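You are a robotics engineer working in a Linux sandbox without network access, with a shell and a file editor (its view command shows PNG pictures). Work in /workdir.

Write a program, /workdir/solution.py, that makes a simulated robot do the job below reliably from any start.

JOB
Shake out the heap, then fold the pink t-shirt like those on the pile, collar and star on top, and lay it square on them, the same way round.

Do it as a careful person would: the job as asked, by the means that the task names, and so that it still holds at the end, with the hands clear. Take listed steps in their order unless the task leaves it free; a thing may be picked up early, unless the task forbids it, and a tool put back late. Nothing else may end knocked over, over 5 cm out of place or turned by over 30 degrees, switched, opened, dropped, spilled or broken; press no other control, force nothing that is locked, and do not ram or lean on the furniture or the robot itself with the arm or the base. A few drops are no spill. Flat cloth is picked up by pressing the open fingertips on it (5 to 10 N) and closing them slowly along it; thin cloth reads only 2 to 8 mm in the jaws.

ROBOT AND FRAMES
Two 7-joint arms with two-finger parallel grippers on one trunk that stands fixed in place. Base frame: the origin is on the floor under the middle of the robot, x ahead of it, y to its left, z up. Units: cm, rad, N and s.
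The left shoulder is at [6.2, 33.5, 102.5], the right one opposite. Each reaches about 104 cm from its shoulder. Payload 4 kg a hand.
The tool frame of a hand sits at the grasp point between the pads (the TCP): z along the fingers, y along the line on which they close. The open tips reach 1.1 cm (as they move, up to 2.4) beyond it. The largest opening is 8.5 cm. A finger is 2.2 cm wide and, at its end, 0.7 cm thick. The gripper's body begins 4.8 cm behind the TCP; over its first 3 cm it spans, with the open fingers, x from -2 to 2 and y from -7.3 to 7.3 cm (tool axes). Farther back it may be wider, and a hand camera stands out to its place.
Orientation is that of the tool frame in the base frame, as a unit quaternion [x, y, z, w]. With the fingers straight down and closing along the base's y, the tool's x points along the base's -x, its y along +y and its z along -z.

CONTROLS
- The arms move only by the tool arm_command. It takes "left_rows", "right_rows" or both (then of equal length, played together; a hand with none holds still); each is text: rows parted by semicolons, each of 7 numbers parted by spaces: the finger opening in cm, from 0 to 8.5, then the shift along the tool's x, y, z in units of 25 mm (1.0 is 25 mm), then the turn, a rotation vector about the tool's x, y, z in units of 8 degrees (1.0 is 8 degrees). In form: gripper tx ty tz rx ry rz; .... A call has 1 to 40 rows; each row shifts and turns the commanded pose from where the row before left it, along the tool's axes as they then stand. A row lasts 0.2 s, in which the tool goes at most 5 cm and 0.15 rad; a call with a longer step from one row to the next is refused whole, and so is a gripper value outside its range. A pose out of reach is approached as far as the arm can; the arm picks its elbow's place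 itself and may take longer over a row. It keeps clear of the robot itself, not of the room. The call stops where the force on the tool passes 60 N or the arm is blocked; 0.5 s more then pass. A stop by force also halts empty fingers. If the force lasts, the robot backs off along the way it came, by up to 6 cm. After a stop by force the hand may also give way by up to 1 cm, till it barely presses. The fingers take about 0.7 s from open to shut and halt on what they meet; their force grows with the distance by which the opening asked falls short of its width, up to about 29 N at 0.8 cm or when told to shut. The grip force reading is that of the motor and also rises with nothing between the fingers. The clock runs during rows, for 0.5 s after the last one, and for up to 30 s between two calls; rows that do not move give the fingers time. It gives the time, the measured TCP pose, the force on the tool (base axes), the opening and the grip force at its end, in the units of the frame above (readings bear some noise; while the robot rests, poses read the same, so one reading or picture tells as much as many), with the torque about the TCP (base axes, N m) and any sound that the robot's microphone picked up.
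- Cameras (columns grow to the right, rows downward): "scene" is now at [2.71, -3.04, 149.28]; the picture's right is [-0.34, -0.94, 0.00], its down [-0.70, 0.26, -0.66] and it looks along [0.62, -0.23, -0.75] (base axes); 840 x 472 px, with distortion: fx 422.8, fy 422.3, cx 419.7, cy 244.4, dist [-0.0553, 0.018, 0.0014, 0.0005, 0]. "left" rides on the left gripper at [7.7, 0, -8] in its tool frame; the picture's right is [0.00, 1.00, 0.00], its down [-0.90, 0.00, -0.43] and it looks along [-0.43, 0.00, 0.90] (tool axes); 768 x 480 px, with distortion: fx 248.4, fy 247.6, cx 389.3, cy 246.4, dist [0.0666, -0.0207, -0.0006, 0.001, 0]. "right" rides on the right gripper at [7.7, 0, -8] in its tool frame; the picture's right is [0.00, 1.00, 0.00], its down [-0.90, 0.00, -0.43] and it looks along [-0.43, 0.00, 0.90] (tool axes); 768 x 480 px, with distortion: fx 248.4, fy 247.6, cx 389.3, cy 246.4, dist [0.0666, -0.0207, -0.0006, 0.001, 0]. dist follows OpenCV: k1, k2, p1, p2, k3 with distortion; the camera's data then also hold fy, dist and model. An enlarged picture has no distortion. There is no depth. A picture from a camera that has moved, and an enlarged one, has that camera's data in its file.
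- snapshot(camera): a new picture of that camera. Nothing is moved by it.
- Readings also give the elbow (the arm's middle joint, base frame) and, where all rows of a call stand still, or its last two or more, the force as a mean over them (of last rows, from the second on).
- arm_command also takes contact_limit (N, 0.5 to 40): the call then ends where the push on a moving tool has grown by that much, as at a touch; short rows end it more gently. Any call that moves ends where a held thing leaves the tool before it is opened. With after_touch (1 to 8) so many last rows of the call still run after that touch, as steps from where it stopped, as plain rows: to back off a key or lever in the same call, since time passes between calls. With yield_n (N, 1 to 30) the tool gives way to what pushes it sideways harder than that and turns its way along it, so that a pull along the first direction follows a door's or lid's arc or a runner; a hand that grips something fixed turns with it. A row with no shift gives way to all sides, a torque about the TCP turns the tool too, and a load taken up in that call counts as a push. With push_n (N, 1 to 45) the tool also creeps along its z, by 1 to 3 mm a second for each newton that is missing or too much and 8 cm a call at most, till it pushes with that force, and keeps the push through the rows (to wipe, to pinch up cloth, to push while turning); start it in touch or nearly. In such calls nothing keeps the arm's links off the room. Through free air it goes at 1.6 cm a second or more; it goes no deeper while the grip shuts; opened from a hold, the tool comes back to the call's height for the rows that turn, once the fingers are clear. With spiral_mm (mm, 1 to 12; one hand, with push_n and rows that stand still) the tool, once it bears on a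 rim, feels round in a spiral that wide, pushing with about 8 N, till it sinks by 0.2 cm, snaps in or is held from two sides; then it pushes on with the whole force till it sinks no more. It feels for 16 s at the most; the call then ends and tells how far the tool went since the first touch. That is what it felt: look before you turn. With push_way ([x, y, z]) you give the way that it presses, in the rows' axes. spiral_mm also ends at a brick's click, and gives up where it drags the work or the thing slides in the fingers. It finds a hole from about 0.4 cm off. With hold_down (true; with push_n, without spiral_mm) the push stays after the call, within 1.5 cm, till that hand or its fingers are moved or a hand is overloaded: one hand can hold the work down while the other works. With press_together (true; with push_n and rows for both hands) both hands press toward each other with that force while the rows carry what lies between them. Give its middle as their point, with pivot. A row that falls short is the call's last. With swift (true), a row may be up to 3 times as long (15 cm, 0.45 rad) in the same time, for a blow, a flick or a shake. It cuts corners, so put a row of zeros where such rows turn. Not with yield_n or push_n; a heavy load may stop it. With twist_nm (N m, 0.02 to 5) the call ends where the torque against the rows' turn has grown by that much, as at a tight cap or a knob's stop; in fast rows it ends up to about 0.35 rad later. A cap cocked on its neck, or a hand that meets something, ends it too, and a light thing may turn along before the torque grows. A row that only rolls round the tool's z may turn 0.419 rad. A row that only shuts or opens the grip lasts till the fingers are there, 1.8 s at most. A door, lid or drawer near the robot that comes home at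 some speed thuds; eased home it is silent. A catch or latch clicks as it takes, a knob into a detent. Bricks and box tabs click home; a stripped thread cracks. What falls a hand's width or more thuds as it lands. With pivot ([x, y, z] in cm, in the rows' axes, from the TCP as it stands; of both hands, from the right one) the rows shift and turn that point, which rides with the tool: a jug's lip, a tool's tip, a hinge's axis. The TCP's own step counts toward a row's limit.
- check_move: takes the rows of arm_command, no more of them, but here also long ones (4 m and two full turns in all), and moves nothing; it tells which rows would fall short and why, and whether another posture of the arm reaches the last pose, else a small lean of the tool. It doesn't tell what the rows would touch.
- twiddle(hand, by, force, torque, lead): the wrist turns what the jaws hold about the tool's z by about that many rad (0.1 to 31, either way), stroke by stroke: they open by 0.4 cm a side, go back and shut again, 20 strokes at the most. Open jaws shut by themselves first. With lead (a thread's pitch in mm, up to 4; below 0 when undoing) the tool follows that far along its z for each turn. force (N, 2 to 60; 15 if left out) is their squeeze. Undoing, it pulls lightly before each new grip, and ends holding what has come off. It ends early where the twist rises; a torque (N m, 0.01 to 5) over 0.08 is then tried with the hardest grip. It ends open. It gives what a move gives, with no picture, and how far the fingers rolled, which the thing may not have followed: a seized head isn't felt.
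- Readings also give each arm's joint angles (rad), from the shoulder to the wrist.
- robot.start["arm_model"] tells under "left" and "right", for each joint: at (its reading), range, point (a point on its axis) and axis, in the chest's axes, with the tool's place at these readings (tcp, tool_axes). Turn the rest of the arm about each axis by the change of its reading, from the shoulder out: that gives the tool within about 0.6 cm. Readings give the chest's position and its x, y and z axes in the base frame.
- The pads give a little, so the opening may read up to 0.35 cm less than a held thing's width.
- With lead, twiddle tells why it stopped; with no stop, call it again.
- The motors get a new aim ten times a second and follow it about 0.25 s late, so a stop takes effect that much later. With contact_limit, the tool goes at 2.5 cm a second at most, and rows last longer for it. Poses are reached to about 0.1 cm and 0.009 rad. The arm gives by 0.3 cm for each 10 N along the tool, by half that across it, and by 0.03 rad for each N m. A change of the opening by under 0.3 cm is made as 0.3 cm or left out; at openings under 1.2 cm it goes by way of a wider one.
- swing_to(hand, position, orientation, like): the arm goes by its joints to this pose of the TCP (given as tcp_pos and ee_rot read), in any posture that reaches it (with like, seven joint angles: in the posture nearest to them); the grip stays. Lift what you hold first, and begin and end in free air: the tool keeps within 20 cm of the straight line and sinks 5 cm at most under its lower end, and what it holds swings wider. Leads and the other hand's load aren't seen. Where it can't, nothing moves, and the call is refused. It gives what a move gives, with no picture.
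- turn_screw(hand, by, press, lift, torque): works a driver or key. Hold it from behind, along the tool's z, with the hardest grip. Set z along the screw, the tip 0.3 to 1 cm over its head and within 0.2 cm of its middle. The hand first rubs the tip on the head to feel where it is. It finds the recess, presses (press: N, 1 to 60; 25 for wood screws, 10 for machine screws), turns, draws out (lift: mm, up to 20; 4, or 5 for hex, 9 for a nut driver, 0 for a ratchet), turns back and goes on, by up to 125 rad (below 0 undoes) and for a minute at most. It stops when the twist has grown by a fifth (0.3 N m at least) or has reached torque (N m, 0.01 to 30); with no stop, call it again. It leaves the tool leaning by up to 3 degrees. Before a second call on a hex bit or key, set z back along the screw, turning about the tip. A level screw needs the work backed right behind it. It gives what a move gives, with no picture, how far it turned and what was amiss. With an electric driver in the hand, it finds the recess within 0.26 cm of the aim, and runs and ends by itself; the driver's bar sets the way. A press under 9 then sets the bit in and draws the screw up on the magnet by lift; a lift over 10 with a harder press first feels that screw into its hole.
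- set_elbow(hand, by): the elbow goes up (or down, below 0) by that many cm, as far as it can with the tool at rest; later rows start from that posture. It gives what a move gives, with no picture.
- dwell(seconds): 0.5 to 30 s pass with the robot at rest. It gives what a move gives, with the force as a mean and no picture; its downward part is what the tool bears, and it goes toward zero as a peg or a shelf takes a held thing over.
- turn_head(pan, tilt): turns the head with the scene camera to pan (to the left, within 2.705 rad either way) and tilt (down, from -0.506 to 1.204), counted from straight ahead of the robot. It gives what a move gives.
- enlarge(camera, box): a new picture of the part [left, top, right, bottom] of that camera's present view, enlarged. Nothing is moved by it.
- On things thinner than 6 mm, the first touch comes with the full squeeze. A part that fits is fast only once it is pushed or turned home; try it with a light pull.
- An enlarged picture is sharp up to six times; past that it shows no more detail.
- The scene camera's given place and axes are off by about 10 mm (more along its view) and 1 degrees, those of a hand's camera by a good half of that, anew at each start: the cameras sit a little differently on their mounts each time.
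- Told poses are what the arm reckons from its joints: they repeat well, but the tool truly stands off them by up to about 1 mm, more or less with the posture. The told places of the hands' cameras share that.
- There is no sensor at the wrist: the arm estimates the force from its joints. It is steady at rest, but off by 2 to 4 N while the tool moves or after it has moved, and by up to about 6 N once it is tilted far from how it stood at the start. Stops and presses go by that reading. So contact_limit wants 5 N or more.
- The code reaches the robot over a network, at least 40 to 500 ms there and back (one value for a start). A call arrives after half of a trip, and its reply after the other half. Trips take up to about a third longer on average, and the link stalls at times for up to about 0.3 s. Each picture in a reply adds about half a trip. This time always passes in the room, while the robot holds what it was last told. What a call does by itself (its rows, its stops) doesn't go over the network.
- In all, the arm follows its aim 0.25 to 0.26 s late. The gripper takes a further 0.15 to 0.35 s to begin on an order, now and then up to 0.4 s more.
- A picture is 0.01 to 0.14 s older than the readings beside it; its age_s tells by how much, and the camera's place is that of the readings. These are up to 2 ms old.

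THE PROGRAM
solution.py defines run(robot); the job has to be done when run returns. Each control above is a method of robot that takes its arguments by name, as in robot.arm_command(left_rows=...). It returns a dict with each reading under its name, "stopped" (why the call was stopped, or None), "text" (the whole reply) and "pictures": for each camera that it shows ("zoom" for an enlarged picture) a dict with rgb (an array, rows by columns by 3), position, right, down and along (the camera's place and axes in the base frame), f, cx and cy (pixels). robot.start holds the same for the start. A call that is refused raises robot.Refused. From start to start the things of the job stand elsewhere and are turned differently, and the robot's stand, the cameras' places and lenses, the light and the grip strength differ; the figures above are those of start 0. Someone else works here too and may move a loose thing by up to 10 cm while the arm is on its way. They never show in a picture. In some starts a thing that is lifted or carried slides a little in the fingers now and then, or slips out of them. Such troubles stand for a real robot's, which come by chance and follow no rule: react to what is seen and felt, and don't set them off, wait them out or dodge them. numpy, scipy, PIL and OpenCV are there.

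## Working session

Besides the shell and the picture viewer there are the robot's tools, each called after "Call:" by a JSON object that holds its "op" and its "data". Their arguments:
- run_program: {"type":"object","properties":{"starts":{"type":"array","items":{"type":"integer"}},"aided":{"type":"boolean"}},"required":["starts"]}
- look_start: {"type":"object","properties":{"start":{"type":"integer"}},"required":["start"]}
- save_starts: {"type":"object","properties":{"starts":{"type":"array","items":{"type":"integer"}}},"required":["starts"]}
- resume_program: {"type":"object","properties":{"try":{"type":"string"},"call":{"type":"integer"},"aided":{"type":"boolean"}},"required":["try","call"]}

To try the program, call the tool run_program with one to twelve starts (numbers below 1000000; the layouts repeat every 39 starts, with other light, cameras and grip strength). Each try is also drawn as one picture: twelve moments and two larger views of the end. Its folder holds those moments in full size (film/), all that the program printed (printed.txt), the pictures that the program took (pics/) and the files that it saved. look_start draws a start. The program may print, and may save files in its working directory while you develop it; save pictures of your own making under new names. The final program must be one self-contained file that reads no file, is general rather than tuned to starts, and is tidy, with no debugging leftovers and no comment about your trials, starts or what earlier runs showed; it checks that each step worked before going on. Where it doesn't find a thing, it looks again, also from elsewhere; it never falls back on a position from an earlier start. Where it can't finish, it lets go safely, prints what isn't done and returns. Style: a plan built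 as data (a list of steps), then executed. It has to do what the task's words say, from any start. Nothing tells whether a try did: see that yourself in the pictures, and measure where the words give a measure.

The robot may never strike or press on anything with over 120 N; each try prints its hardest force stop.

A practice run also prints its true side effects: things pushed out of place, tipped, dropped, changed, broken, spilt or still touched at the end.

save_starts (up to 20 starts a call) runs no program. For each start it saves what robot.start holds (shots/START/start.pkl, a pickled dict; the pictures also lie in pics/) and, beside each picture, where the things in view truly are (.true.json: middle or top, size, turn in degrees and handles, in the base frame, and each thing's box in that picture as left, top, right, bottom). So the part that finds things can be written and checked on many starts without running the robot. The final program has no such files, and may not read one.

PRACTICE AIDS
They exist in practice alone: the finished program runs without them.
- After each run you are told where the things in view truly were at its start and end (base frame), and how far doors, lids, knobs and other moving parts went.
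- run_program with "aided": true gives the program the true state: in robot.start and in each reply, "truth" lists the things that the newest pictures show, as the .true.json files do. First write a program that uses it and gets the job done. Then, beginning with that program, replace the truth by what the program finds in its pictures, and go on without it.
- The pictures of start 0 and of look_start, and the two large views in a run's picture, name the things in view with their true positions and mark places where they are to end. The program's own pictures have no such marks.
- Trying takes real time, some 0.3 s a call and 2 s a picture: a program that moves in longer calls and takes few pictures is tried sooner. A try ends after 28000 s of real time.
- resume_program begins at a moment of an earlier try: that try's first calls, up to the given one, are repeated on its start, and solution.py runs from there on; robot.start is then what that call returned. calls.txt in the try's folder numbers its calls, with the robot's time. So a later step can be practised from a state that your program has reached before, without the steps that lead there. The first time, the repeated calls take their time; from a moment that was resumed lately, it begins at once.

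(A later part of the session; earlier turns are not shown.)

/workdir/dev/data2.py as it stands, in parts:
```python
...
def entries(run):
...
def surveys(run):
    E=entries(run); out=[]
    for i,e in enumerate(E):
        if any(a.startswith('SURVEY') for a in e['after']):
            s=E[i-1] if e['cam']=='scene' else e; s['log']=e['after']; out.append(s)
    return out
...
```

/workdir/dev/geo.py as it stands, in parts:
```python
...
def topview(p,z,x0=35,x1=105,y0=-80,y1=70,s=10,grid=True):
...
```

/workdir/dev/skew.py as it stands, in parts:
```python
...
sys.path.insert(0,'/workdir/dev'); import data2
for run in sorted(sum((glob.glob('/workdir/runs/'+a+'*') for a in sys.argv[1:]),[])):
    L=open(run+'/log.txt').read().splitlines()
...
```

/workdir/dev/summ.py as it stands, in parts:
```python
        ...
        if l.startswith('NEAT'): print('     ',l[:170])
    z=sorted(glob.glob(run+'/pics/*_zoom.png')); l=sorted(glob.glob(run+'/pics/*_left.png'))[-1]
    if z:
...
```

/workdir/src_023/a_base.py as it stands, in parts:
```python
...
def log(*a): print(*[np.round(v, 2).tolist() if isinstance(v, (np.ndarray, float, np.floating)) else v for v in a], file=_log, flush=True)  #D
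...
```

Call:
{"op": "run_program", "data": {"starts": [71,72,73,74,75,76,77,78,79,80,81,82]}}

```text
start 71: the program ran to its end; ended at 290 s after 106 calls; force stops 0; side effects: none; picture: runs/023_start71/film.png
truly, at the start (base frame, cm): pink t-shirt middle [61.9, -25.8, 79.8], its own corners (two of the hem, then the upper outer ends) [[56.6, -22.0, 77.2], [56.4, -31.1, 77.2], [58.3, -34.7, 77.1], [60.5, -16.6, 77.1]], the middle of its top edge [70.6, -31.1, 77.2], 20% lying open; dust extractor switch middle [73.1, -54.0, 79.9], turned to -18.0 degrees (shut -18.0, open 18.0); green towel middle [66.1, -65.9, 79.7], its own corners [[68.4, -59.2, 77.3], [55.0, -66.3, 77.3], [56.1, -64.7, 81.3], [81.4, -66.7, 80.4]], 23% lying open
truly, at the end (base frame, cm): pink t-shirt middle [65.9, 29.5, 82.8], its own corners (two of the hem, then the upper outer ends) [[73.8, 34.1, 82.6], [74.5, 25.2, 82.1], [67.9, 30.8, 83.4], [69.8, 33.5, 83.9]], the middle of its top edge [76.9, 31.7, 81.4], 27% lying open; folded pink t-shirt middle [67.7, 29.3, 80.1], turned -80.0 degrees; folded pink t-shirt middle [67.6, 30.3, 78.0], turned -83.0 degrees; dust extractor switch middle [73.1, -54.0, 79.9], turned to -18.0 degrees (shut -18.0, open 18.0); make-up mirror middle [88.2, 40.5, 99.5], turned -90.0 degrees; green towel middle [66.1, -65.9, 79.7], its own corners [[68.4, -59.2, 77.3], [55.0, -66.3, 77.3], [56.1, -64.7, 81.3], [81.4, -66.7, 80.4]], 23% lying open; worn gel swatch middle [84.2, -40.5, 84.7], turned -90.0 degrees
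truly, parts that move: dust extractor switch turns from -18 (shut) to 18 (open) degrees: -18 at the start, -18 to -18 on the way, -18 at the end; dust extractor drawer slides from 0 (shut) to 160 (open) mm: -0 at the start, -0 to -0 on the way, -0 at the end; make-up mirror switch turns from -18 (shut) to 18 (open) degrees: -18 at the start, -18 to -18 on the way, -18 at the end; nail cupboard right door turns from 0 (shut) to 100 (open) degrees: 0 at the start, 0 to 0 on the way, 0 at the end; nail drill switch slides from 0 (shut) to 12 (open) mm: -0 at the start, -0 to -0 on the way, -0 at the end

start 72: the program ran to its end; ended at 279 s after 112 calls; force stops 0; side effects: none; picture: runs/023_start72/film.png
truly, at the start (base frame, cm): pink t-shirt middle [63.1, -25.5, 79.8], its own corners (two of the hem, then the upper outer ends) [[65.0, -19.3, 77.2], [56.3, -22.0, 77.2], [53.5, -25.0, 77.1], [71.4, -21.2, 77.1]], the middle of its top edge [60.8, -35.5, 77.2], 20% lying open; green towel middle [66.1, -66.0, 79.7], its own corners [[68.4, -59.3, 77.3], [55.0, -66.3, 77.3], [56.0, -64.8, 81.3], [81.4, -66.7, 80.4]], 23% lying open; dust extractor switch middle [73.1, -54.0, 79.9], turned to -18.0 degrees (shut -18.0, open 18.0); worn gel swatch middle [84.2, -40.5, 84.7], turned -90.0 degrees; dust extractor drawer middle [81.1, -40.5, 78.9], slid to -0.0 (shut 0.0, open 16.0); dust filter middle [82.2, -40.5, 79.8], turned -90.0 degrees
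truly, at the end (base frame, cm): pink t-shirt middle [65.6, 33.0, 82.7], its own corners (two of the hem, then the upper outer ends) [[74.1, 30.8, 82.3], [72.6, 30.9, 82.4], [66.2, 35.4, 83.5], [70.4, 32.7, 83.4]], the middle of its top edge [77.3, 33.7, 81.3], 28% lying open; folded pink t-shirt middle [67.3, 32.7, 80.1], turned -93.0 degrees; folded pink t-shirt middle [67.2, 32.7, 78.0], turned -95.0 degrees; dust extractor switch middle [73.1, -54.0, 79.9], turned to -18.0 degrees (shut -18.0, open 18.0); make-up mirror middle [88.2, 40.5, 99.5], turned -90.0 degrees; green towel middle [66.1, -66.0, 79.7], its own corners [[68.4, -59.3, 77.3], [55.0, -66.3, 77.3], [56.0, -64.8, 81.3], [81.4, -66.7, 80.4]], 23% lying open; worn gel swatch middle [84.2, -40.5, 84.7], turned -90.0 degrees
truly, parts that move: dust extractor switch turns from -18 (shut) to 18 (open) degrees: -18 at the start, -18 to -18 on the way, -18 at the end; dust extractor drawer slides from 0 (shut) to 160 (open) mm: -0 at the start, -0 to -0 on the way, -0 at the end; make-up mirror switch turns from -18 (shut) to 18 (open) degrees: -18 at the start, -18 to -18 on the way, -18 at the end; nail cupboard right door turns from 0 (shut) to 100 (open) degrees: 0 at the start, 0 to 0 on the way, 0 at the end; nail drill switch slides from 0 (shut) to 12 (open) mm: -0 at the start, -0 to -0 on the way, -0 at the end
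Setback: an arm stopped on its way, or the cloth slipped
Setback: an arm stopped on its way, or the cloth slipped

start 73: the program ran to its end; ended at 361 s after 126 calls; force stops 0; side effects: none; picture: runs/023_start73/film.png
truly, at the start (base frame, cm): pink t-shirt middle [62.9, -27.6, 79.8], its own corners (two of the hem, then the upper outer ends) [[64.8, -33.8, 77.2], [70.5, -26.7, 77.2], [71.2, -22.7, 77.1], [58.4, -35.7, 77.1]], the middle of its top edge [59.3, -18.0, 77.2], 20% lying open
truly, at the end (base frame, cm): pink t-shirt middle [65.5, 32.9, 82.5], its own corners (two of the hem, then the upper outer ends) [[72.2, 41.0, 81.5], [74.5, 30.2, 82.0], [69.2, 32.9, 82.7], [70.9, 33.5, 81.9]], the middle of its top edge [77.1, 35.4, 81.3], 30% lying open; folded pink t-shirt middle [67.0, 32.8, 80.1], turned -81.0 degrees; folded pink t-shirt middle [67.0, 33.7, 78.0], turned -84.0 degrees; dust extractor switch middle [73.1, -54.0, 79.9], turned to -18.0 degrees (shut -18.0, open 18.0); make-up mirror middle [88.2, 40.5, 99.5], turned -90.0 degrees; green towel middle [66.1, -65.9, 79.7], its own corners [[68.4, -59.2, 77.3], [55.0, -66.3, 77.3], [56.1, -64.7, 81.3], [81.4, -66.7, 80.4]], 23% lying open; worn gel swatch middle [84.2, -40.5, 84.7], turned -90.0 degrees
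truly, parts that move: dust extractor switch turns from -18 (shut) to 18 (open) degrees: -18 at the start, -18 to -18 on the way, -18 at the end; dust extractor drawer slides from 0 (shut) to 160 (open) mm: -0 at the start, -0 to -0 on the way, -0 at the end; make-up mirror switch turns from -18 (shut) to 18 (open) degrees: -18 at the start, -18 to -18 on the way, -18 at the end; nail cupboard right door turns from 0 (shut) to 100 (open) degrees: 0 at the start, 0 to 0 on the way, 0 at the end; nail drill switch slides from 0 (shut) to 12 (open) mm: -0 at the start, -0 to -0 on the way, -0 at the end

start 74: the program ran to its end; ended at 239 s after 97 calls; force stops 0; side effects: none; picture: runs/023_start74/film.png
truly, at the start (base frame, cm): pink t-shirt middle [63.1, -25.5, 79.8], its own corners (two of the hem, then the upper outer ends) [[64.5, -19.1, 77.2], [56.0, -22.4, 77.2], [53.4, -25.6, 77.1], [71.0, -20.6, 77.1]], the middle of its top edge [61.5, -35.5, 77.2], 20% lying open; folded pink t-shirt middle [67.8, 26.6, 80.1], turned -84.0 degrees; green towel middle [66.1, -65.9, 79.7], its own corners [[68.4, -59.2, 77.3], [55.0, -66.3, 77.3], [56.1, -64.7, 81.3], [81.4, -66.7, 80.4]], 23% lying open; dust extractor switch middle [73.1, -54.0, 79.9], turned to -18.0 degrees (shut -18.0, open 18.0); folded pink t-shirt middle [67.8, 27.3, 78.0], turned -86.0 degrees
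truly, at the end (base frame, cm): pink t-shirt middle [65.9, 27.2, 82.6], its own corners (two of the hem, then the upper outer ends) [[74.3, 33.7, 82.0], [75.7, 23.7, 81.7], [69.9, 29.8, 84.4], [69.1, 25.6, 81.7]], the middle of its top edge [77.7, 28.6, 81.3], 28% lying open; folded pink t-shirt middle [67.8, 26.6, 80.1], turned -84.0 degrees; folded pink t-shirt middle [67.8, 27.3, 78.0], turned -86.0 degrees; dust extractor switch middle [73.1, -54.0, 79.9], turned to -18.0 degrees (shut -18.0, open 18.0); green towel middle [66.1, -65.9, 79.7], its own corners [[68.4, -59.2, 77.3], [55.0, -66.3, 77.3], [56.1, -64.7, 81.3], [81.4, -66.7, 80.4]], 23% lying open; make-up mirror middle [88.2, 40.5, 99.5], turned -90.0 degrees; worn gel swatch middle [84.2, -40.5, 84.7], turned -90.0 degrees
truly, parts that move: dust extractor switch turns from -18 (shut) to 18 (open) degrees: -18 at the start, -18 to -18 on the way, -18 at the end; dust extractor drawer slides from 0 (shut) to 160 (open) mm: -0 at the start, -0 to -0 on the way, -0 at the end; make-up mirror switch turns from -18 (shut) to 18 (open) degrees: -18 at the start, -18 to -18 on the way, -18 at the end; nail cupboard right door turns from 0 (shut) to 100 (open) degrees: 0 at the start, 0 to 0 on the way, 0 at the end; nail drill switch slides from 0 (shut) to 12 (open) mm: -0 at the start, -0 to -0 on the way, -0 at the end

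start 75: the program ran to its end; ended at 262 s after 92 calls; force stops 0; side effects: none; picture: runs/023_start75/film.png
truly, at the start (base frame, cm): pink t-shirt middle [63.7, -27.0, 79.8], its own corners (two of the hem, then the upper outer ends) [[69.8, -29.2, 77.2], [67.5, -20.3, 77.2], [64.7, -17.4, 77.1], [67.5, -35.5, 77.1]], the middle of its top edge [53.8, -24.2, 77.2], 20% lying open
truly, at the end (base frame, cm): pink t-shirt middle [64.9, 35.5, 82.6], its own corners (two of the hem, then the upper outer ends) [[75.1, 41.6, 82.0], [73.3, 32.4, 82.4], [67.7, 35.6, 84.4], [65.4, 34.0, 82.1]], the middle of its top edge [77.1, 34.8, 81.3], 28% lying open; folded pink t-shirt middle [67.3, 35.2, 80.1], turned -97.0 degrees; folded pink t-shirt middle [67.2, 34.9, 78.0], turned -100.0 degrees; dust extractor switch middle [73.1, -54.0, 79.9], turned to -18.0 degrees (shut -18.0, open 18.0); make-up mirror middle [88.2, 40.5, 99.5], turned -90.0 degrees; green towel middle [66.1, -66.0, 79.7], its own corners [[68.4, -59.3, 77.3], [55.0, -66.3, 77.3], [56.0, -64.8, 81.3], [81.4, -66.7, 80.4]], 23% lying open; worn gel swatch middle [84.2, -40.5, 84.7], turned -90.0 degrees
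truly, parts that move: dust extractor switch turns from -18 (shut) to 18 (open) degrees: -18 at the start, -18 to -18 on the way, -18 at the end; dust extractor drawer slides from 0 (shut) to 160 (open) mm: -0 at the start, -0 to -0 on the way, -0 at the end; make-up mirror switch turns from -18 (shut) to 18 (open) degrees: -18 at the start, -18 to -18 on the way, -18 at the end; nail cupboard right door turns from 0 (shut) to 100 (open) degrees: 0 at the start, 0 to 0 on the way, 0 at the end

start 76: the program ran to its end; ended at 244 s after 90 calls; force stops 0; side effects: none; picture: runs/023_start76/film.png
truly, at the start (base frame, cm): pink t-shirt middle [61.0, -26.9, 79.7], its own corners (two of the hem, then the upper outer ends) [[60.2, -27.5, 77.1], [66.0, -26.6, 77.1], [69.9, -26.1, 77.2], [51.9, -28.0, 77.1]], the middle of its top edge [70.5, -31.8, 77.3], 24% lying open; folded pink t-shirt middle [66.7, 35.0, 80.1], turned -89.0 degrees; dust extractor switch middle [73.1, -54.0, 79.9], turned to -18.0 degrees (shut -18.0, open 18.0); green towel middle [66.1, -66.0, 79.7], its own corners [[68.4, -59.3, 77.3], [55.0, -66.3, 77.3], [56.0, -64.8, 81.3], [81.4, -66.7, 80.5]], 23% lying open; folded pink t-shirt middle [66.5, 35.3, 78.0], turned -91.0 degrees
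truly, at the end (base frame, cm): pink t-shirt middle [65.0, 36.1, 82.6], its own corners (two of the hem, then the upper outer ends) [[73.2, 44.9, 81.4], [72.4, 30.2, 82.3], [67.2, 38.1, 82.1], [71.6, 42.1, 82.6]], the middle of its top edge [76.3, 35.5, 81.3], 29% lying open; folded pink t-shirt middle [66.7, 35.0, 80.1], turned -89.0 degrees; folded pink t-shirt middle [66.5, 35.3, 78.0], turned -91.0 degrees; dust extractor switch middle [73.1, -54.0, 79.9], turned to -18.0 degrees (shut -18.0, open 18.0); make-up mirror middle [88.2, 40.5, 99.5], turned -90.0 degrees; green towel middle [66.1, -66.0, 79.7], its own corners [[68.4, -59.3, 77.3], [55.0, -66.3, 77.3], [56.0, -64.8, 81.3], [81.4, -66.7, 80.5]], 23% lying open; worn gel swatch middle [84.2, -40.5, 84.7], turned -90.0 degrees
truly, parts that move: dust extractor switch turns from -18 (shut) to 18 (open) degrees: -18 at the start, -18 to -18 on the way, -18 at the end; dust extractor drawer slides from 0 (shut) to 160 (open) mm: -0 at the start, -0 to -0 on the way, -0 at the end; make-up mirror switch turns from -18 (shut) to 18 (open) degrees: -18 at the start, -18 to -18 on the way, -18 at the end; nail cupboard right door turns from 0 (shut) to 100 (open) degrees: 0 at the start, 0 to 0 on the way, 0 at the end; wax heater dial turns from 0 (shut) to 180 (open) degrees: 0 at the start, 0 to 0 on the way, 0 at the end

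start 77: the program ran to its end; ended at 314 s after 117 calls; force stops 0; side effects: none; picture: runs/023_start77/film.png
truly, at the start (base frame, cm): pink t-shirt middle [61.0, -26.1, 79.7], its own corners (two of the hem, then the upper outer ends) [[60.0, -26.3, 77.1], [65.6, -28.0, 77.1], [69.4, -29.3, 77.2], [52.3, -23.3, 77.1]], the middle of its top edge [67.5, -34.7, 77.3], 25% lying open; folded pink t-shirt middle [66.2, 25.8, 80.1], turned -95.0 degrees; folded pink t-shirt middle [66.1, 25.7, 78.0], turned -97.0 degrees; dust extractor switch middle [73.1, -54.0, 79.9], turned to -18.0 degrees (shut -18.0, open 18.0)
truly, at the end (base frame, cm): pink t-shirt middle [64.4, 26.2, 82.6], its own corners (two of the hem, then the upper outer ends) [[74.1, 24.9, 82.2], [73.1, 21.9, 82.7], [66.8, 29.6, 82.6], [65.6, 24.3, 82.7]], the middle of its top edge [75.6, 26.5, 81.7], 26% lying open; folded pink t-shirt middle [66.2, 25.8, 80.1], turned -95.0 degrees; folded pink t-shirt middle [66.1, 25.7, 78.0], turned -97.0 degrees; dust extractor switch middle [73.1, -54.0, 79.9], turned to -18.0 degrees (shut -18.0, open 18.0); make-up mirror middle [88.2, 40.5, 99.5], turned -90.0 degrees; green towel middle [66.1, -66.0, 79.7], its own corners [[68.4, -59.3, 77.3], [55.0, -66.3, 77.3], [56.0, -64.8, 81.3], [81.4, -66.7, 80.5]], 23% lying open; worn gel swatch middle [84.2, -40.5, 84.7], turned -90.0 degrees
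truly, parts that move: dust extractor switch turns from -18 (shut) to 18 (open) degrees: -18 at the start, -18 to -18 on the way, -18 at the end; dust extractor drawer slides from 0 (shut) to 160 (open) mm: -0 at the start, -0 to -0 on the way, -0 at the end; make-up mirror switch turns from -18 (shut) to 18 (open) degrees: -18 at the start, -18 to -18 on the way, -18 at the end; nail cupboard right door turns from 0 (shut) to 100 (open) degrees: 0 at the start, 0 to 0 on the way, 0 at the end

start 78: the program ran to its end; ended at 227 s after 85 calls; force stops 0; side effects: none; picture: runs/023_start78/film.png
truly, at the start (base frame, cm): pink t-shirt middle [61.0, -26.8, 79.7], its own corners (two of the hem, then the upper outer ends) [[60.2, -27.4, 77.1], [66.0, -26.6, 77.1], [70.0, -26.2, 77.2], [51.9, -27.9, 77.1]], the middle of its top edge [70.5, -31.9, 77.3], 24% lying open; dust extractor switch middle [73.1, -54.0, 79.9], turned to -18.0 degrees (shut -18.0, open 18.0); green towel middle [66.1, -65.9, 79.7], its own corners [[68.4, -59.2, 77.3], [55.0, -66.3, 77.3], [56.1, -64.7, 81.3], [81.4, -66.7, 80.5]], 23% lying open; worn gel swatch middle [84.2, -40.5, 84.7], turned -90.0 degrees; dust extractor drawer middle [81.1, -40.5, 78.9], slid to -0.0 (shut 0.0, open 16.0)
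truly, at the end (base frame, cm): pink t-shirt middle [64.3, 36.6, 82.6], its own corners (two of the hem, then the upper outer ends) [[70.4, 46.6, 78.8], [71.6, 31.1, 82.6], [72.0, 30.7, 82.7], [66.4, 37.6, 84.0]], the middle of its top edge [74.8, 37.4, 81.3], 30% lying open; folded pink t-shirt middle [65.6, 36.5, 80.1], turned -87.0 degrees; folded pink t-shirt middle [65.5, 36.9, 78.0], turned -90.0 degrees; dust extractor switch middle [73.1, -54.0, 79.9], turned to -18.0 degrees (shut -18.0, open 18.0); make-up mirror middle [88.2, 40.5, 99.5], turned -90.0 degrees; green towel middle [66.1, -65.9, 79.7], its own corners [[68.4, -59.2, 77.3], [55.0, -66.3, 77.3], [56.1, -64.7, 81.3], [81.4, -66.7, 80.5]], 23% lying open; worn gel swatch middle [84.2, -40.5, 84.7], turned -90.0 degrees
truly, parts that move: dust extractor switch turns from -18 (shut) to 18 (open) degrees: -18 at the start, -18 to -18 on the way, -18 at the end; dust extractor drawer slides from 0 (shut) to 160 (open) mm: -0 at the start, -0 to -0 on the way, -0 at the end; make-up mirror switch turns from -18 (shut) to 18 (open) degrees: -18 at the start, -18 to -18 on the way, -18 at the end; nail cupboard right door turns from 0 (shut) to 100 (open) degrees: 0 at the start, 0 to 0 on the way, 0 at the end; wax heater dial turns from 0 (shut) to 180 (open) degrees: 0 at the start, 0 to 0 on the way, 0 at the end

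start 79: the program ran to its end; ended at 242 s after 94 calls; force stops 0; side effects: none; picture: runs/023_start79/film.png
truly, at the start (base frame, cm): pink t-shirt middle [61.3, -27.5, 79.7], its own corners (two of the hem, then the upper outer ends) [[60.8, -28.5, 77.1], [65.7, -25.2, 77.1], [69.1, -23.1, 77.2], [53.6, -32.5, 77.1]], the middle of its top edge [72.0, -28.0, 77.3], 24% lying open; green towel middle [66.1, -66.0, 79.7], its own corners [[68.4, -59.3, 77.3], [55.0, -66.3, 77.3], [56.0, -64.8, 81.3], [81.4, -66.7, 80.5]], 23% lying open; dust extractor switch middle [73.1, -54.0, 79.9], turned to -18.0 degrees (shut -18.0, open 18.0); folded pink t-shirt middle [66.4, 32.1, 80.1], turned -94.0 degrees
truly, at the end (base frame, cm): pink t-shirt middle [64.9, 33.0, 82.8], its own corners (two of the hem, then the upper outer ends) [[73.2, 38.2, 81.9], [72.2, 29.3, 82.7], [69.5, 35.4, 84.3], [69.9, 39.3, 82.8]], the middle of its top edge [76.4, 31.0, 81.3], 27% lying open; folded pink t-shirt middle [66.4, 32.1, 80.1], turned -94.0 degrees; folded pink t-shirt middle [66.2, 32.0, 78.0], turned -97.0 degrees; dust extractor switch middle [73.1, -54.0, 79.9], turned to -18.0 degrees (shut -18.0, open 18.0); green towel middle [66.1, -66.0, 79.7], its own corners [[68.4, -59.3, 77.3], [55.0, -66.3, 77.3], [56.0, -64.8, 81.3], [81.4, -66.7, 80.5]], 23% lying open; make-up mirror middle [88.2, 40.5, 99.5], turned -90.0 degrees; worn gel swatch middle [84.2, -40.5, 84.7], turned -90.0 degrees
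truly, parts that move: dust extractor switch turns from -18 (shut) to 18 (open) degrees: -18 at the start, -18 to -18 on the way, -18 at the end; dust extractor drawer slides from 0 (shut) to 160 (open) mm: -0 at the start, -0 to -0 on the way, -0 at the end; make-up mirror switch turns from -18 (shut) to 18 (open) degrees: -18 at the start, -18 to -18 on the way, -18 at the end; nail cupboard right door turns from 0 (shut) to 100 (open) degrees: 0 at the start, 0 to 0 on the way, 0 at the end; nail drill switch slides from 0 (shut) to 12 (open) mm: -0 at the start, -0 to -0 on the way, -0 at the end

start 80: the program ran to its end; ended at 276 s after 105 calls; force stops 0; side effects: none; picture: runs/023_start80/film.png
truly, at the start (base frame, cm): pink t-shirt middle [63.6, -27.9, 79.7], its own corners (two of the hem, then the upper outer ends) [[64.6, -28.5, 77.1], [61.5, -23.5, 77.1], [59.6, -20.0, 77.2], [68.2, -35.9, 77.1]], the middle of its top edge [64.6, -17.3, 77.3], 24% lying open
truly, at the end (base frame, cm): pink t-shirt middle [66.0, 27.9, 82.6], its own corners (two of the hem, then the upper outer ends) [[74.3, 36.4, 81.3], [75.0, 25.1, 82.2], [71.6, 23.8, 82.3], [67.9, 28.6, 81.9]], the middle of its top edge [77.2, 30.0, 81.3], 29% lying open; folded pink t-shirt middle [68.0, 27.8, 80.1], turned -87.0 degrees; folded pink t-shirt middle [67.9, 28.1, 78.0], turned -88.0 degrees; dust extractor switch middle [73.1, -54.0, 79.9], turned to -18.0 degrees (shut -18.0, open 18.0); green towel middle [66.1, -66.0, 79.7], its own corners [[68.4, -59.3, 77.3], [55.0, -66.3, 77.3], [56.0, -64.8, 81.3], [81.4, -66.7, 80.5]], 23% lying open; make-up mirror middle [88.2, 40.5, 99.5], turned -90.0 degrees; worn gel swatch middle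 [84.2, -40.5, 84.7], turned -90.0 degrees
truly, parts that move: dust extractor switch turns from -18 (shut) to 18 (open) degrees: -18 at the start, -18 to -18 on the way, -18 at the end; dust extractor drawer slides from 0 (shut) to 160 (open) mm: -0 at the start, -0 to -0 on the way, -0 at the end; make-up mirror switch turns from -18 (shut) to 18 (open) degrees: -18 at the start, -18 to -18 on the way, -18 at the end; nail cupboard right door turns from 0 (shut) to 100 (open) degrees: 0 at the start, 0 to 0 on the way, 0 at the end; nail drill switch slides from 0 (shut) to 12 (open) mm: -0 at the start, -0 to -0 on the way, -0 at the end
Setback: a hand has no cloth in it

start 81: the program ran to its end; ended at 222 s after 89 calls; force stops 0; side effects: none; picture: runs/023_start81/film.png
truly, at the start (base frame, cm): pink t-shirt middle [63.3, -28.1, 79.7], its own corners (two of the hem, then the upper outer ends) [[64.1, -28.8, 77.1], [62.3, -23.2, 77.1], [61.1, -19.4, 77.2], [66.0, -36.9, 77.1]], the middle of its top edge [66.6, -17.9, 77.3], 24% lying open; dust extractor switch middle [73.1, -54.0, 79.9], turned to -18.0 degrees (shut -18.0, open 18.0); green towel middle [66.1, -65.9, 79.7], its own corners [[68.4, -59.2, 77.3], [55.0, -66.3, 77.3], [56.1, -64.7, 81.3], [81.4, -66.7, 80.5]], 23% lying open; worn gel swatch middle [84.2, -40.5, 84.7], turned -90.0 degrees; dust extractor drawer middle [81.1, -40.5, 78.9], slid to -0.0 (shut 0.0, open 16.0); dust filter middle [82.2, -40.5, 79.8], turned -90.0 degrees
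truly, at the end (base frame, cm): pink t-shirt middle [63.3, 30.0, 82.8], its own corners (two of the hem, then the upper outer ends) [[71.1, 35.3, 82.1], [72.3, 25.0, 81.9], [66.4, 31.4, 84.1], [68.9, 34.1, 83.0]], the middle of its top edge [73.6, 29.6, 81.3], 26% lying open; folded pink t-shirt middle [65.1, 29.8, 80.1], turned -89.0 degrees; folded pink t-shirt middle [64.9, 30.1, 78.0], turned -92.0 degrees; dust extractor switch middle [73.1, -54.0, 79.9], turned to -18.0 degrees (shut -18.0, open 18.0); make-up mirror middle [88.2, 40.5, 99.5], turned -90.0 degrees; green towel middle [66.1, -65.9, 79.7], its own corners [[68.4, -59.2, 77.3], [55.0, -66.3, 77.3], [56.1, -64.7, 81.3], [81.4, -66.7, 80.5]], 23% lying open; worn gel swatch middle [84.2, -40.5, 84.7], turned -90.0 degrees
truly, parts that move: dust extractor switch turns from -18 (shut) to 18 (open) degrees: -18 at the start, -18 to -18 on the way, -18 at the end; dust extractor drawer slides from 0 (shut) to 160 (open) mm: -0 at the start, -0 to -0 on the way, -0 at the end; make-up mirror switch turns from -18 (shut) to 18 (open) degrees: -18 at the start, -18 to -18 on the way, -18 at the end; nail cupboard right door turns from 0 (shut) to 100 (open) degrees: 0 at the start, 0 to 0 on the way, 0 at the end; nail drill switch slides from 0 (shut) to 12 (open) mm: -0 at the start, -0 to -0 on the way, -0 at the end

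start 82: the program ran to its end; ended at 267 s after 94 calls; force stops 0; side effects: none; picture: runs/023_start82/film.png
truly, at the start (base frame, cm): pink t-shirt middle [61.0, -26.7, 79.7], its own corners (two of the hem, then the upper outer ends) [[60.1, -27.2, 77.1], [65.9, -27.0, 77.1], [69.9, -27.0, 77.2], [51.8, -26.7, 77.1]], the middle of its top edge [69.8, -32.7, 77.3], 24% lying open; dust extractor switch middle [73.1, -54.0, 79.9], turned to -18.0 degrees (shut -18.0, open 18.0); green towel middle [66.1, -66.0, 79.7], its own corners [[68.4, -59.3, 77.3], [55.0, -66.3, 77.3], [56.0, -64.8, 81.3], [81.4, -66.7, 80.5]], 23% lying open
truly, at the end (base frame, cm): pink t-shirt middle [66.2, 33.2, 82.4], its own corners (two of the hem, then the upper outer ends) [[73.8, 38.8, 81.8], [74.3, 27.6, 82.3], [69.7, 37.0, 83.2], [70.7, 37.3, 82.1]], the middle of its top edge [78.4, 34.7, 81.3], 29% lying open; folded pink t-shirt middle [68.2, 32.4, 80.1], turned -86.0 degrees; folded pink t-shirt middle [68.2, 33.0, 78.0], turned -88.0 degrees; dust extractor switch middle [73.1, -54.0, 79.9], turned to -18.0 degrees (shut -18.0, open 18.0); make-up mirror middle [88.2, 40.5, 99.5], turned -90.0 degrees; green towel middle [66.1, -66.0, 79.7], its own corners [[68.4, -59.3, 77.3], [55.0, -66.3, 77.3], [56.0, -64.8, 81.3], [81.4, -66.7, 80.5]], 23% lying open; worn gel swatch middle [84.2, -40.5, 84.7], turned -90.0 degrees
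truly, parts that move: dust extractor switch turns from -18 (shut) to 18 (open) degrees: -18 at the start, -18 to -18 on the way, -18 at the end; dust extractor drawer slides from 0 (shut) to 160 (open) mm: -0 at the start, -0 to -0 on the way, -0 at the end; make-up mirror switch turns from -18 (shut) to 18 (open) degrees: -18 at the start, -18 to -18 on the way, -18 at the end; nail cupboard right door turns from 0 (shut) to 100 (open) degrees: 0 at the start, 0 to 0 on the way, 0 at the end
```

```bash
cd /workdir; for r in runs/023_start*; do echo -n "${r: -2} "; grep NEAT $r/log.txt | tail -1 | cut -c6-; done; cat > dev/v_fin.py <<'E'
import sys,cv2,glob,numpy as np
ims=[]
for run in sorted(glob.glob('/workdir/runs/'+sys.argv[1]+'*'),key=lambda r:int(r.split('start')[-1])):
    f=sorted(glob.glob(run+'/pics/*_left.png'))
    a=cv2.resize(cv2.imread(f[-1])[105:315,295:485],(400,440),interpolation=cv2.INTER_CUBIC)
    cv2.putText(a,run.split('start')[-1],(4,22),0,.8,(255,255,255),2); ims.append(a)
while len(ims)%4: ims.append(np.zeros_like(ims[0]))
cv2.imwrite('/workdir/view/fin.png',np.vstack([np.hstack(ims[i:i+4]) for i in range(0,len(ims),4)]))
ims=[]
for run in sorted(glob.glob('/workdir/runs/'+sys.argv[1]+'*'),key=lambda r:int(r.split('start')[-1])):
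    f=sorted(glob.glob(run+'/pics/*_zoom.png'))
    if not f: continue
    z=cv2.imread(f[-1]); h,w=z.shape[:2]; a=cv2.resize(z[h//5:h*3//4,w//14:w*7//16],(440,400),interpolation=cv2.INTER_AREA)
    cv2.putText(a,run.split('start')[-1],(4,22),0,.8,(255,255,255),2); ims.append(a)
if ims:
    while len(ims)%4: ims.append(np.zeros_like(ims[0]))
    cv2.imwrite('/workdir/view/fin2.png',np.vstack([np.hstack(ims[i:i+4]) for i in range(0,len(ims),4)]))
E
python dev/v_fin.py 023
```

```text
71  rise 3.7 edges 0.93 size -0.3 -0.1 sticks 0.41 star [1.69, -0.05] centre [-0.67, 0.48] turn 0.7
72  rise 3.71 edges 0.99 size 0.0 0.4 sticks 0.32 star [0.36, 0.62] centre [-0.47, 0.44] turn 1.9
73  rise 3.11 edges 1.61 size 0.6 1.2 sticks 0.27 star [1.01, -0.06] centre [-0.18, 0.33] turn 3.58
74  rise 4.04 edges 0.88 size -0.3 -0.1 sticks 0.32 star [0.46, 0.39] centre [-0.37, 0.66] turn 0.85
75  rise 3.62 edges 1.3 size -0.2 0.3 sticks 0.26 star [0.11, -1.1] centre [-0.66, 0.33] turn 3.19
76  rise 3.15 edges 1.38 size 0.0 1.2 sticks 0.57 star [2.04, -0.31] centre [-0.04, 0.71] turn 0.4
77  rise 3.36 edges 0.71 size -0.5 0.0 sticks 0.22 star [0.33, 1.5] centre [-0.46, 0.48] turn 0.05
78  rise 3.65 edges 1.31 size -0.3 1.3 sticks 1.01 star [2.53, 0.01] centre [-0.19, 0.13] turn 2.9
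79  rise 3.69 edges 0.95 size -0.1 -0.9 sticks 0.27 star [1.2, -0.75] centre [-0.2, 0.45] turn -0.27
80  rise 3.41 edges 1.34 size -0.3 0.9 sticks 0.19 star [0.41, 0.1] centre [-0.63, 0.33] turn 3.05
81  rise 3.79 edges 0.59 size -0.1 -0.6 sticks 0.41 star [1.4, -0.72] centre [-0.44, 0.02] turn -0.67
82  rise 3.13 edges 0.86 size 1.1 0.8 sticks 0.17 star [1.58, 0.59] centre [-0.2, 0.41] turn 0.25
```

View /workdir/view/fin.png

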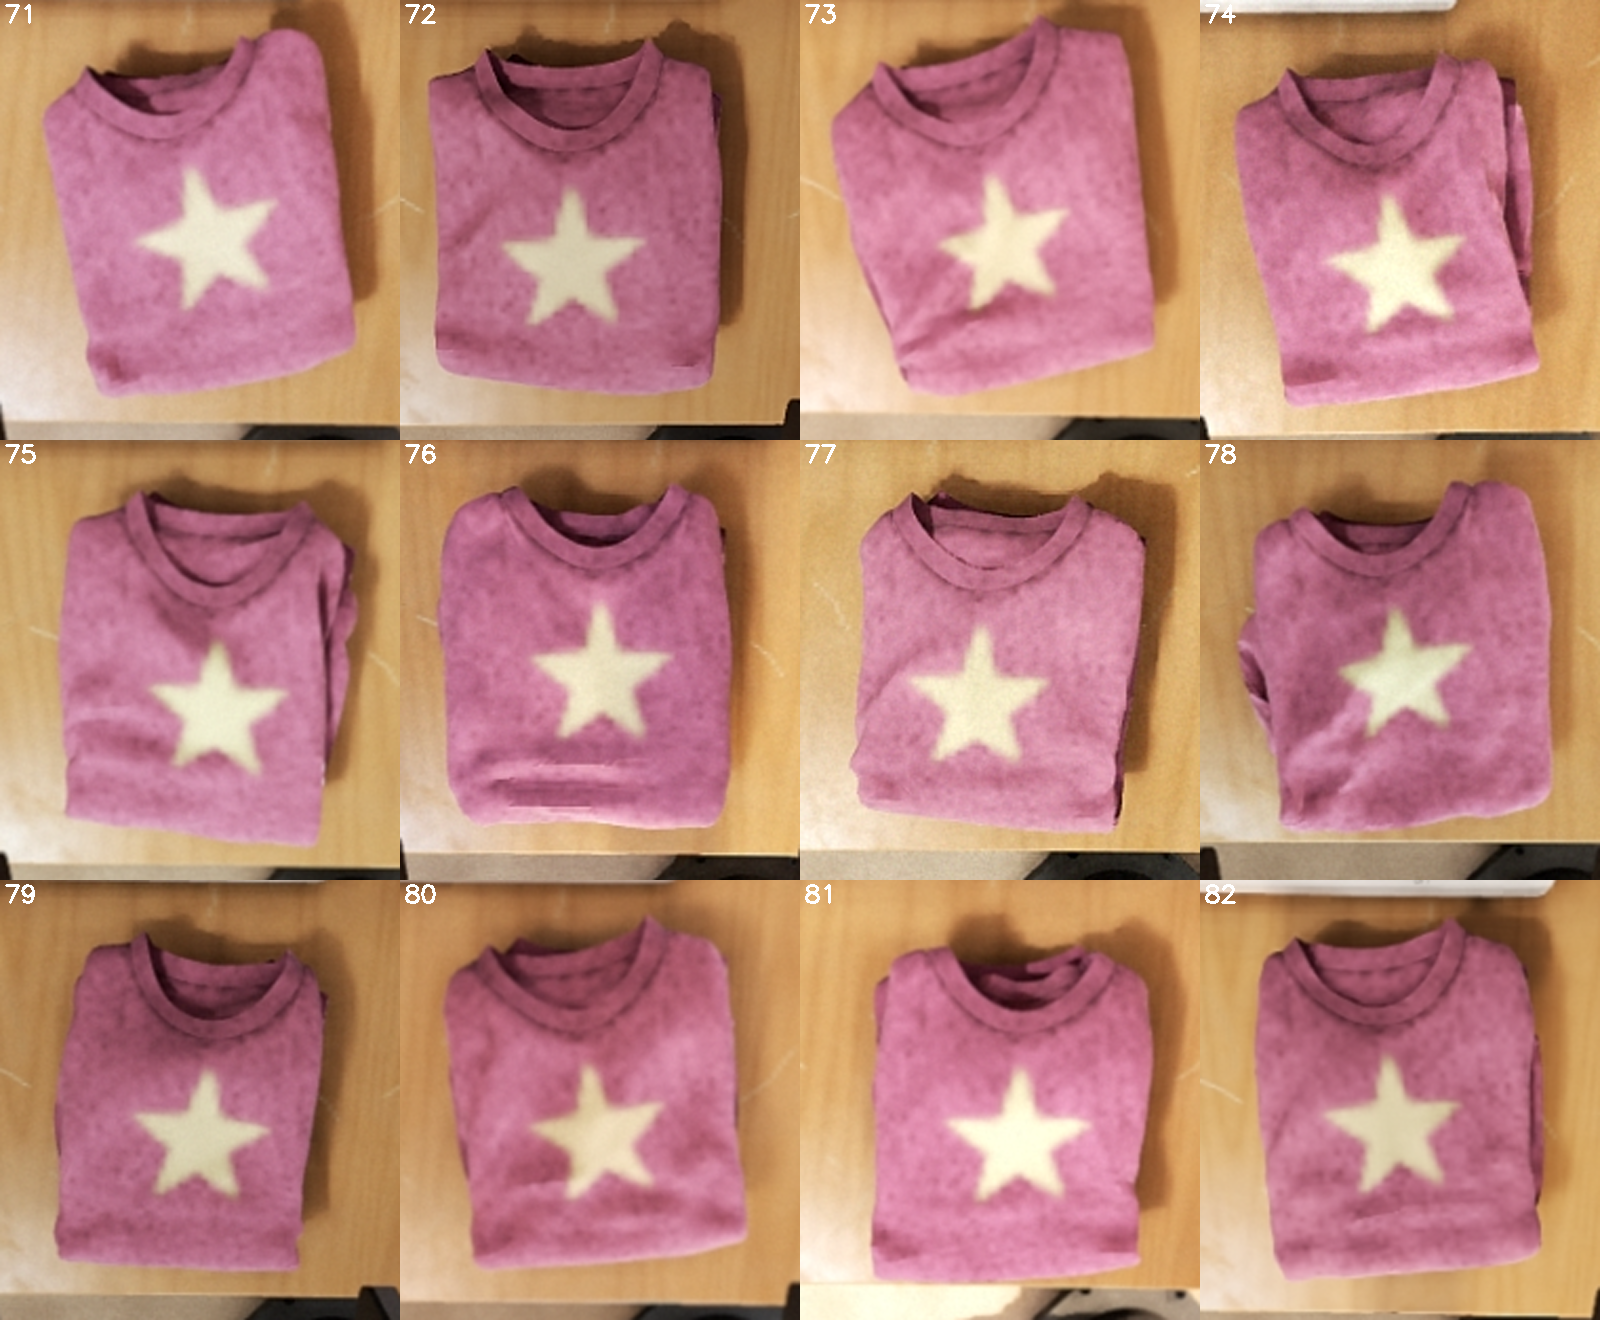

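View /workdir/view/fin2.png

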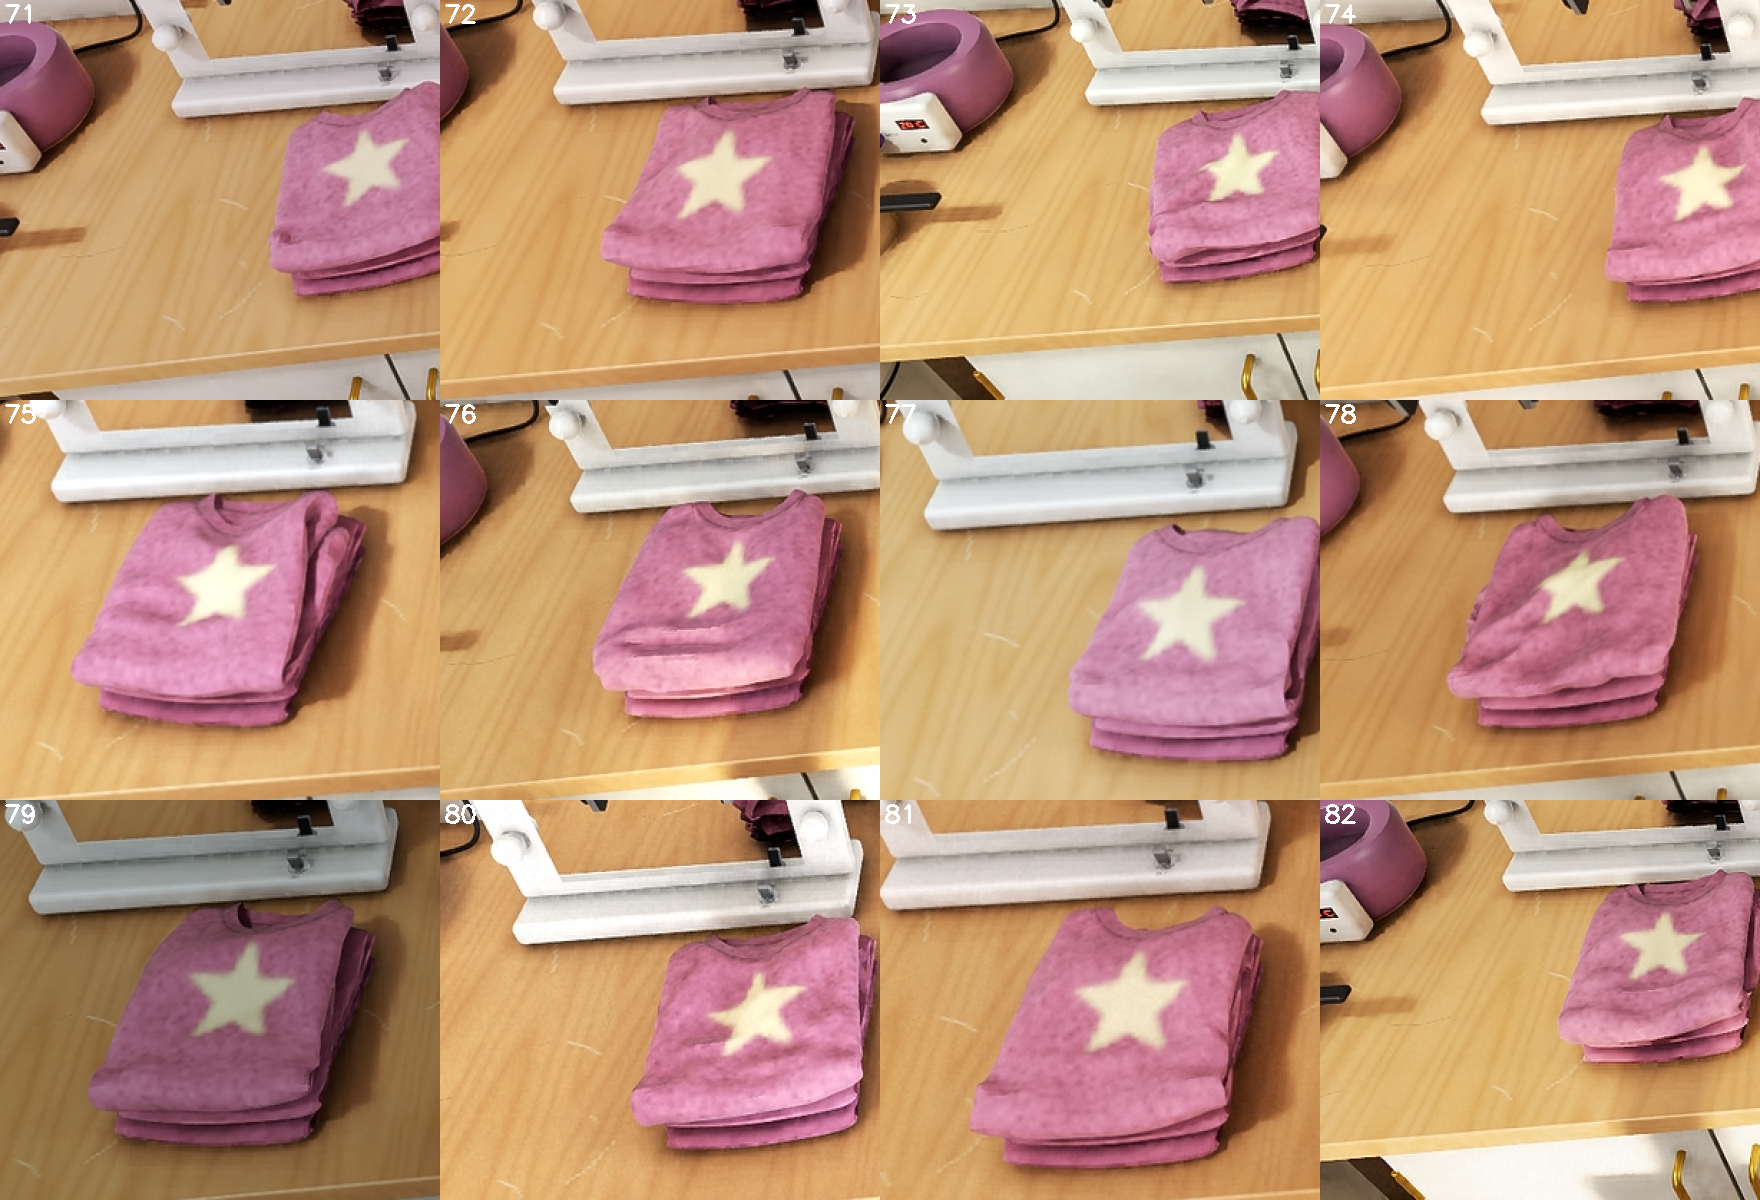

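```bash
cd /workdir; cat > dev/v_sb.py <<'E'
import sys,cv2,glob,numpy as np
sys.path.insert(0,'/workdir/dev'); import data2
from geo import topview
cols=[]
for r in sys.argv[1:]:
    S=data2.surveys('/workdir/runs/'+r); last={}
    for e in S: last[e['step'].rsplit(' ',1)[0]]=e
    ims=[]
    for k,box in (('turn the left corner in',(66,96,-22,14)),('fold the left side in',(66,96,-22,14)),('fold the hem to the collar',(45,75,-22,14))):
        e=last[k]; im=topview(data2.pic(e),78.5,*box,s=9,grid=False)
        if 'C' in e:
            for q in e['C'][:2]: cv2.circle(im,(int((box[3]-q[1])*9),int((box[1]-q[0])*9)),3,(255,0,0),-1)
        for a in e['log']:
            if a.startswith('PINCH') and k.startswith('fold the left'):
                for v in eval(a[6:]).values(): cv2.drawMarker(im,(int((box[3]-v[0][1])*9),int((box[1]-v[0][0])*9)),(0,0,0),1,9,2)
        ims.append(im)
    im=np.vstack(ims); cv2.putText(im,r[-2:],(4,22),0,.8,(0,0,0),2); cols.append(im)
while len(cols)%6: cols.append(np.zeros_like(cols[0]))
cv2.imwrite('/workdir/view/sb.png',np.vstack([np.hstack(cols[i:i+6]) for i in range(0,len(cols),6)]))
E
python dev/v_sb.py 023_start{78,76,80,73,75,79,71,72,77,81,82,74}; python - <<'E'
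import sys,re,glob,numpy as np
sys.path.insert(0,'/workdir/dev'); import data2
for run in sorted(glob.glob('/workdir/runs/017*')):
    L=open(run+'/log.txt').read().splitlines()
    P=[[float(x) for x in re.findall(r'-?[\d.]+',l)] for l in L if l.startswith('pile')]
    if len(P)<3: continue
    p=P[-2]; a=np.radians(p[2]); n=np.array([-np.sin(a),np.cos(a)])
    E=[e for e in data2.entries(run) if 'C' in e]; S=data2.surveys(run); last={}
    for e in S: last[e['step'].rsplit(' ',1)[0]]=e
    f=lambda e:np.sort(e['C'][:2,1]-e['N'][1])[::-1].round(1) 
    print(run[-2:],'corner',f(last['turn the left corner in']),'strip',f(last['fold the left side in']),'bundle',f(last['fold the hem to the collar']),'final',np.sort((E[-1]['C'][:2,:2]-p[:2])@n)[::-1].round(1))
E
```

```text
59 corner [4.8 0.9] strip [4.8 0. ] bundle [2.9 1.3] final [ 2.8 -0.8]
60 corner [ 2.7 -0.5] strip [ 2.6 -0.6] bundle [1.9 0. ] final [ 4. -4.]
61 corner [-1.7 -1.8] strip [-1.7 -1.9] bundle [ 1.8 -0.1] final [ 2.8 -3.7]
62 corner [2.3 0.7] strip [2.2 0.5] bundle [ 4.4 -2.3] final [ 7.8 -5.1]
63 corner [5.6 4.1] strip [6.  4.5] bundle [ 4.4 -2.1] final [ 7.4 -5.3]
64 corner [ 1.7 -0.7] strip [ 1.8 -2.9] bundle [0.6 0.4] final [ 0.5 -1.4]
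66 corner [1.1 0. ] strip [ 1.  -0.4] bundle [ 3.1 -2.6] final [ 5.5 -3.9]
67 corner [ 0.9 -1.6] strip [ 1.3 -0.8] bundle [ 2.4 -0.4] final [ 5.1 -3.5]
68 corner [ 1.5 -0.4] strip [ 1.4 -0.5] bundle [2.1 0.3] final [ 3.9 -2.5]
69 corner [ 0.6 -1.7] strip [ 0.8 -1.5] bundle [ 3.3 -1.7] final [ 5.2 -3.1]
70 corner [ 0. -1.] strip [ 0.  -1.1] bundle [ 0.2 -0.7] final [ 2.9 -2.7]
```

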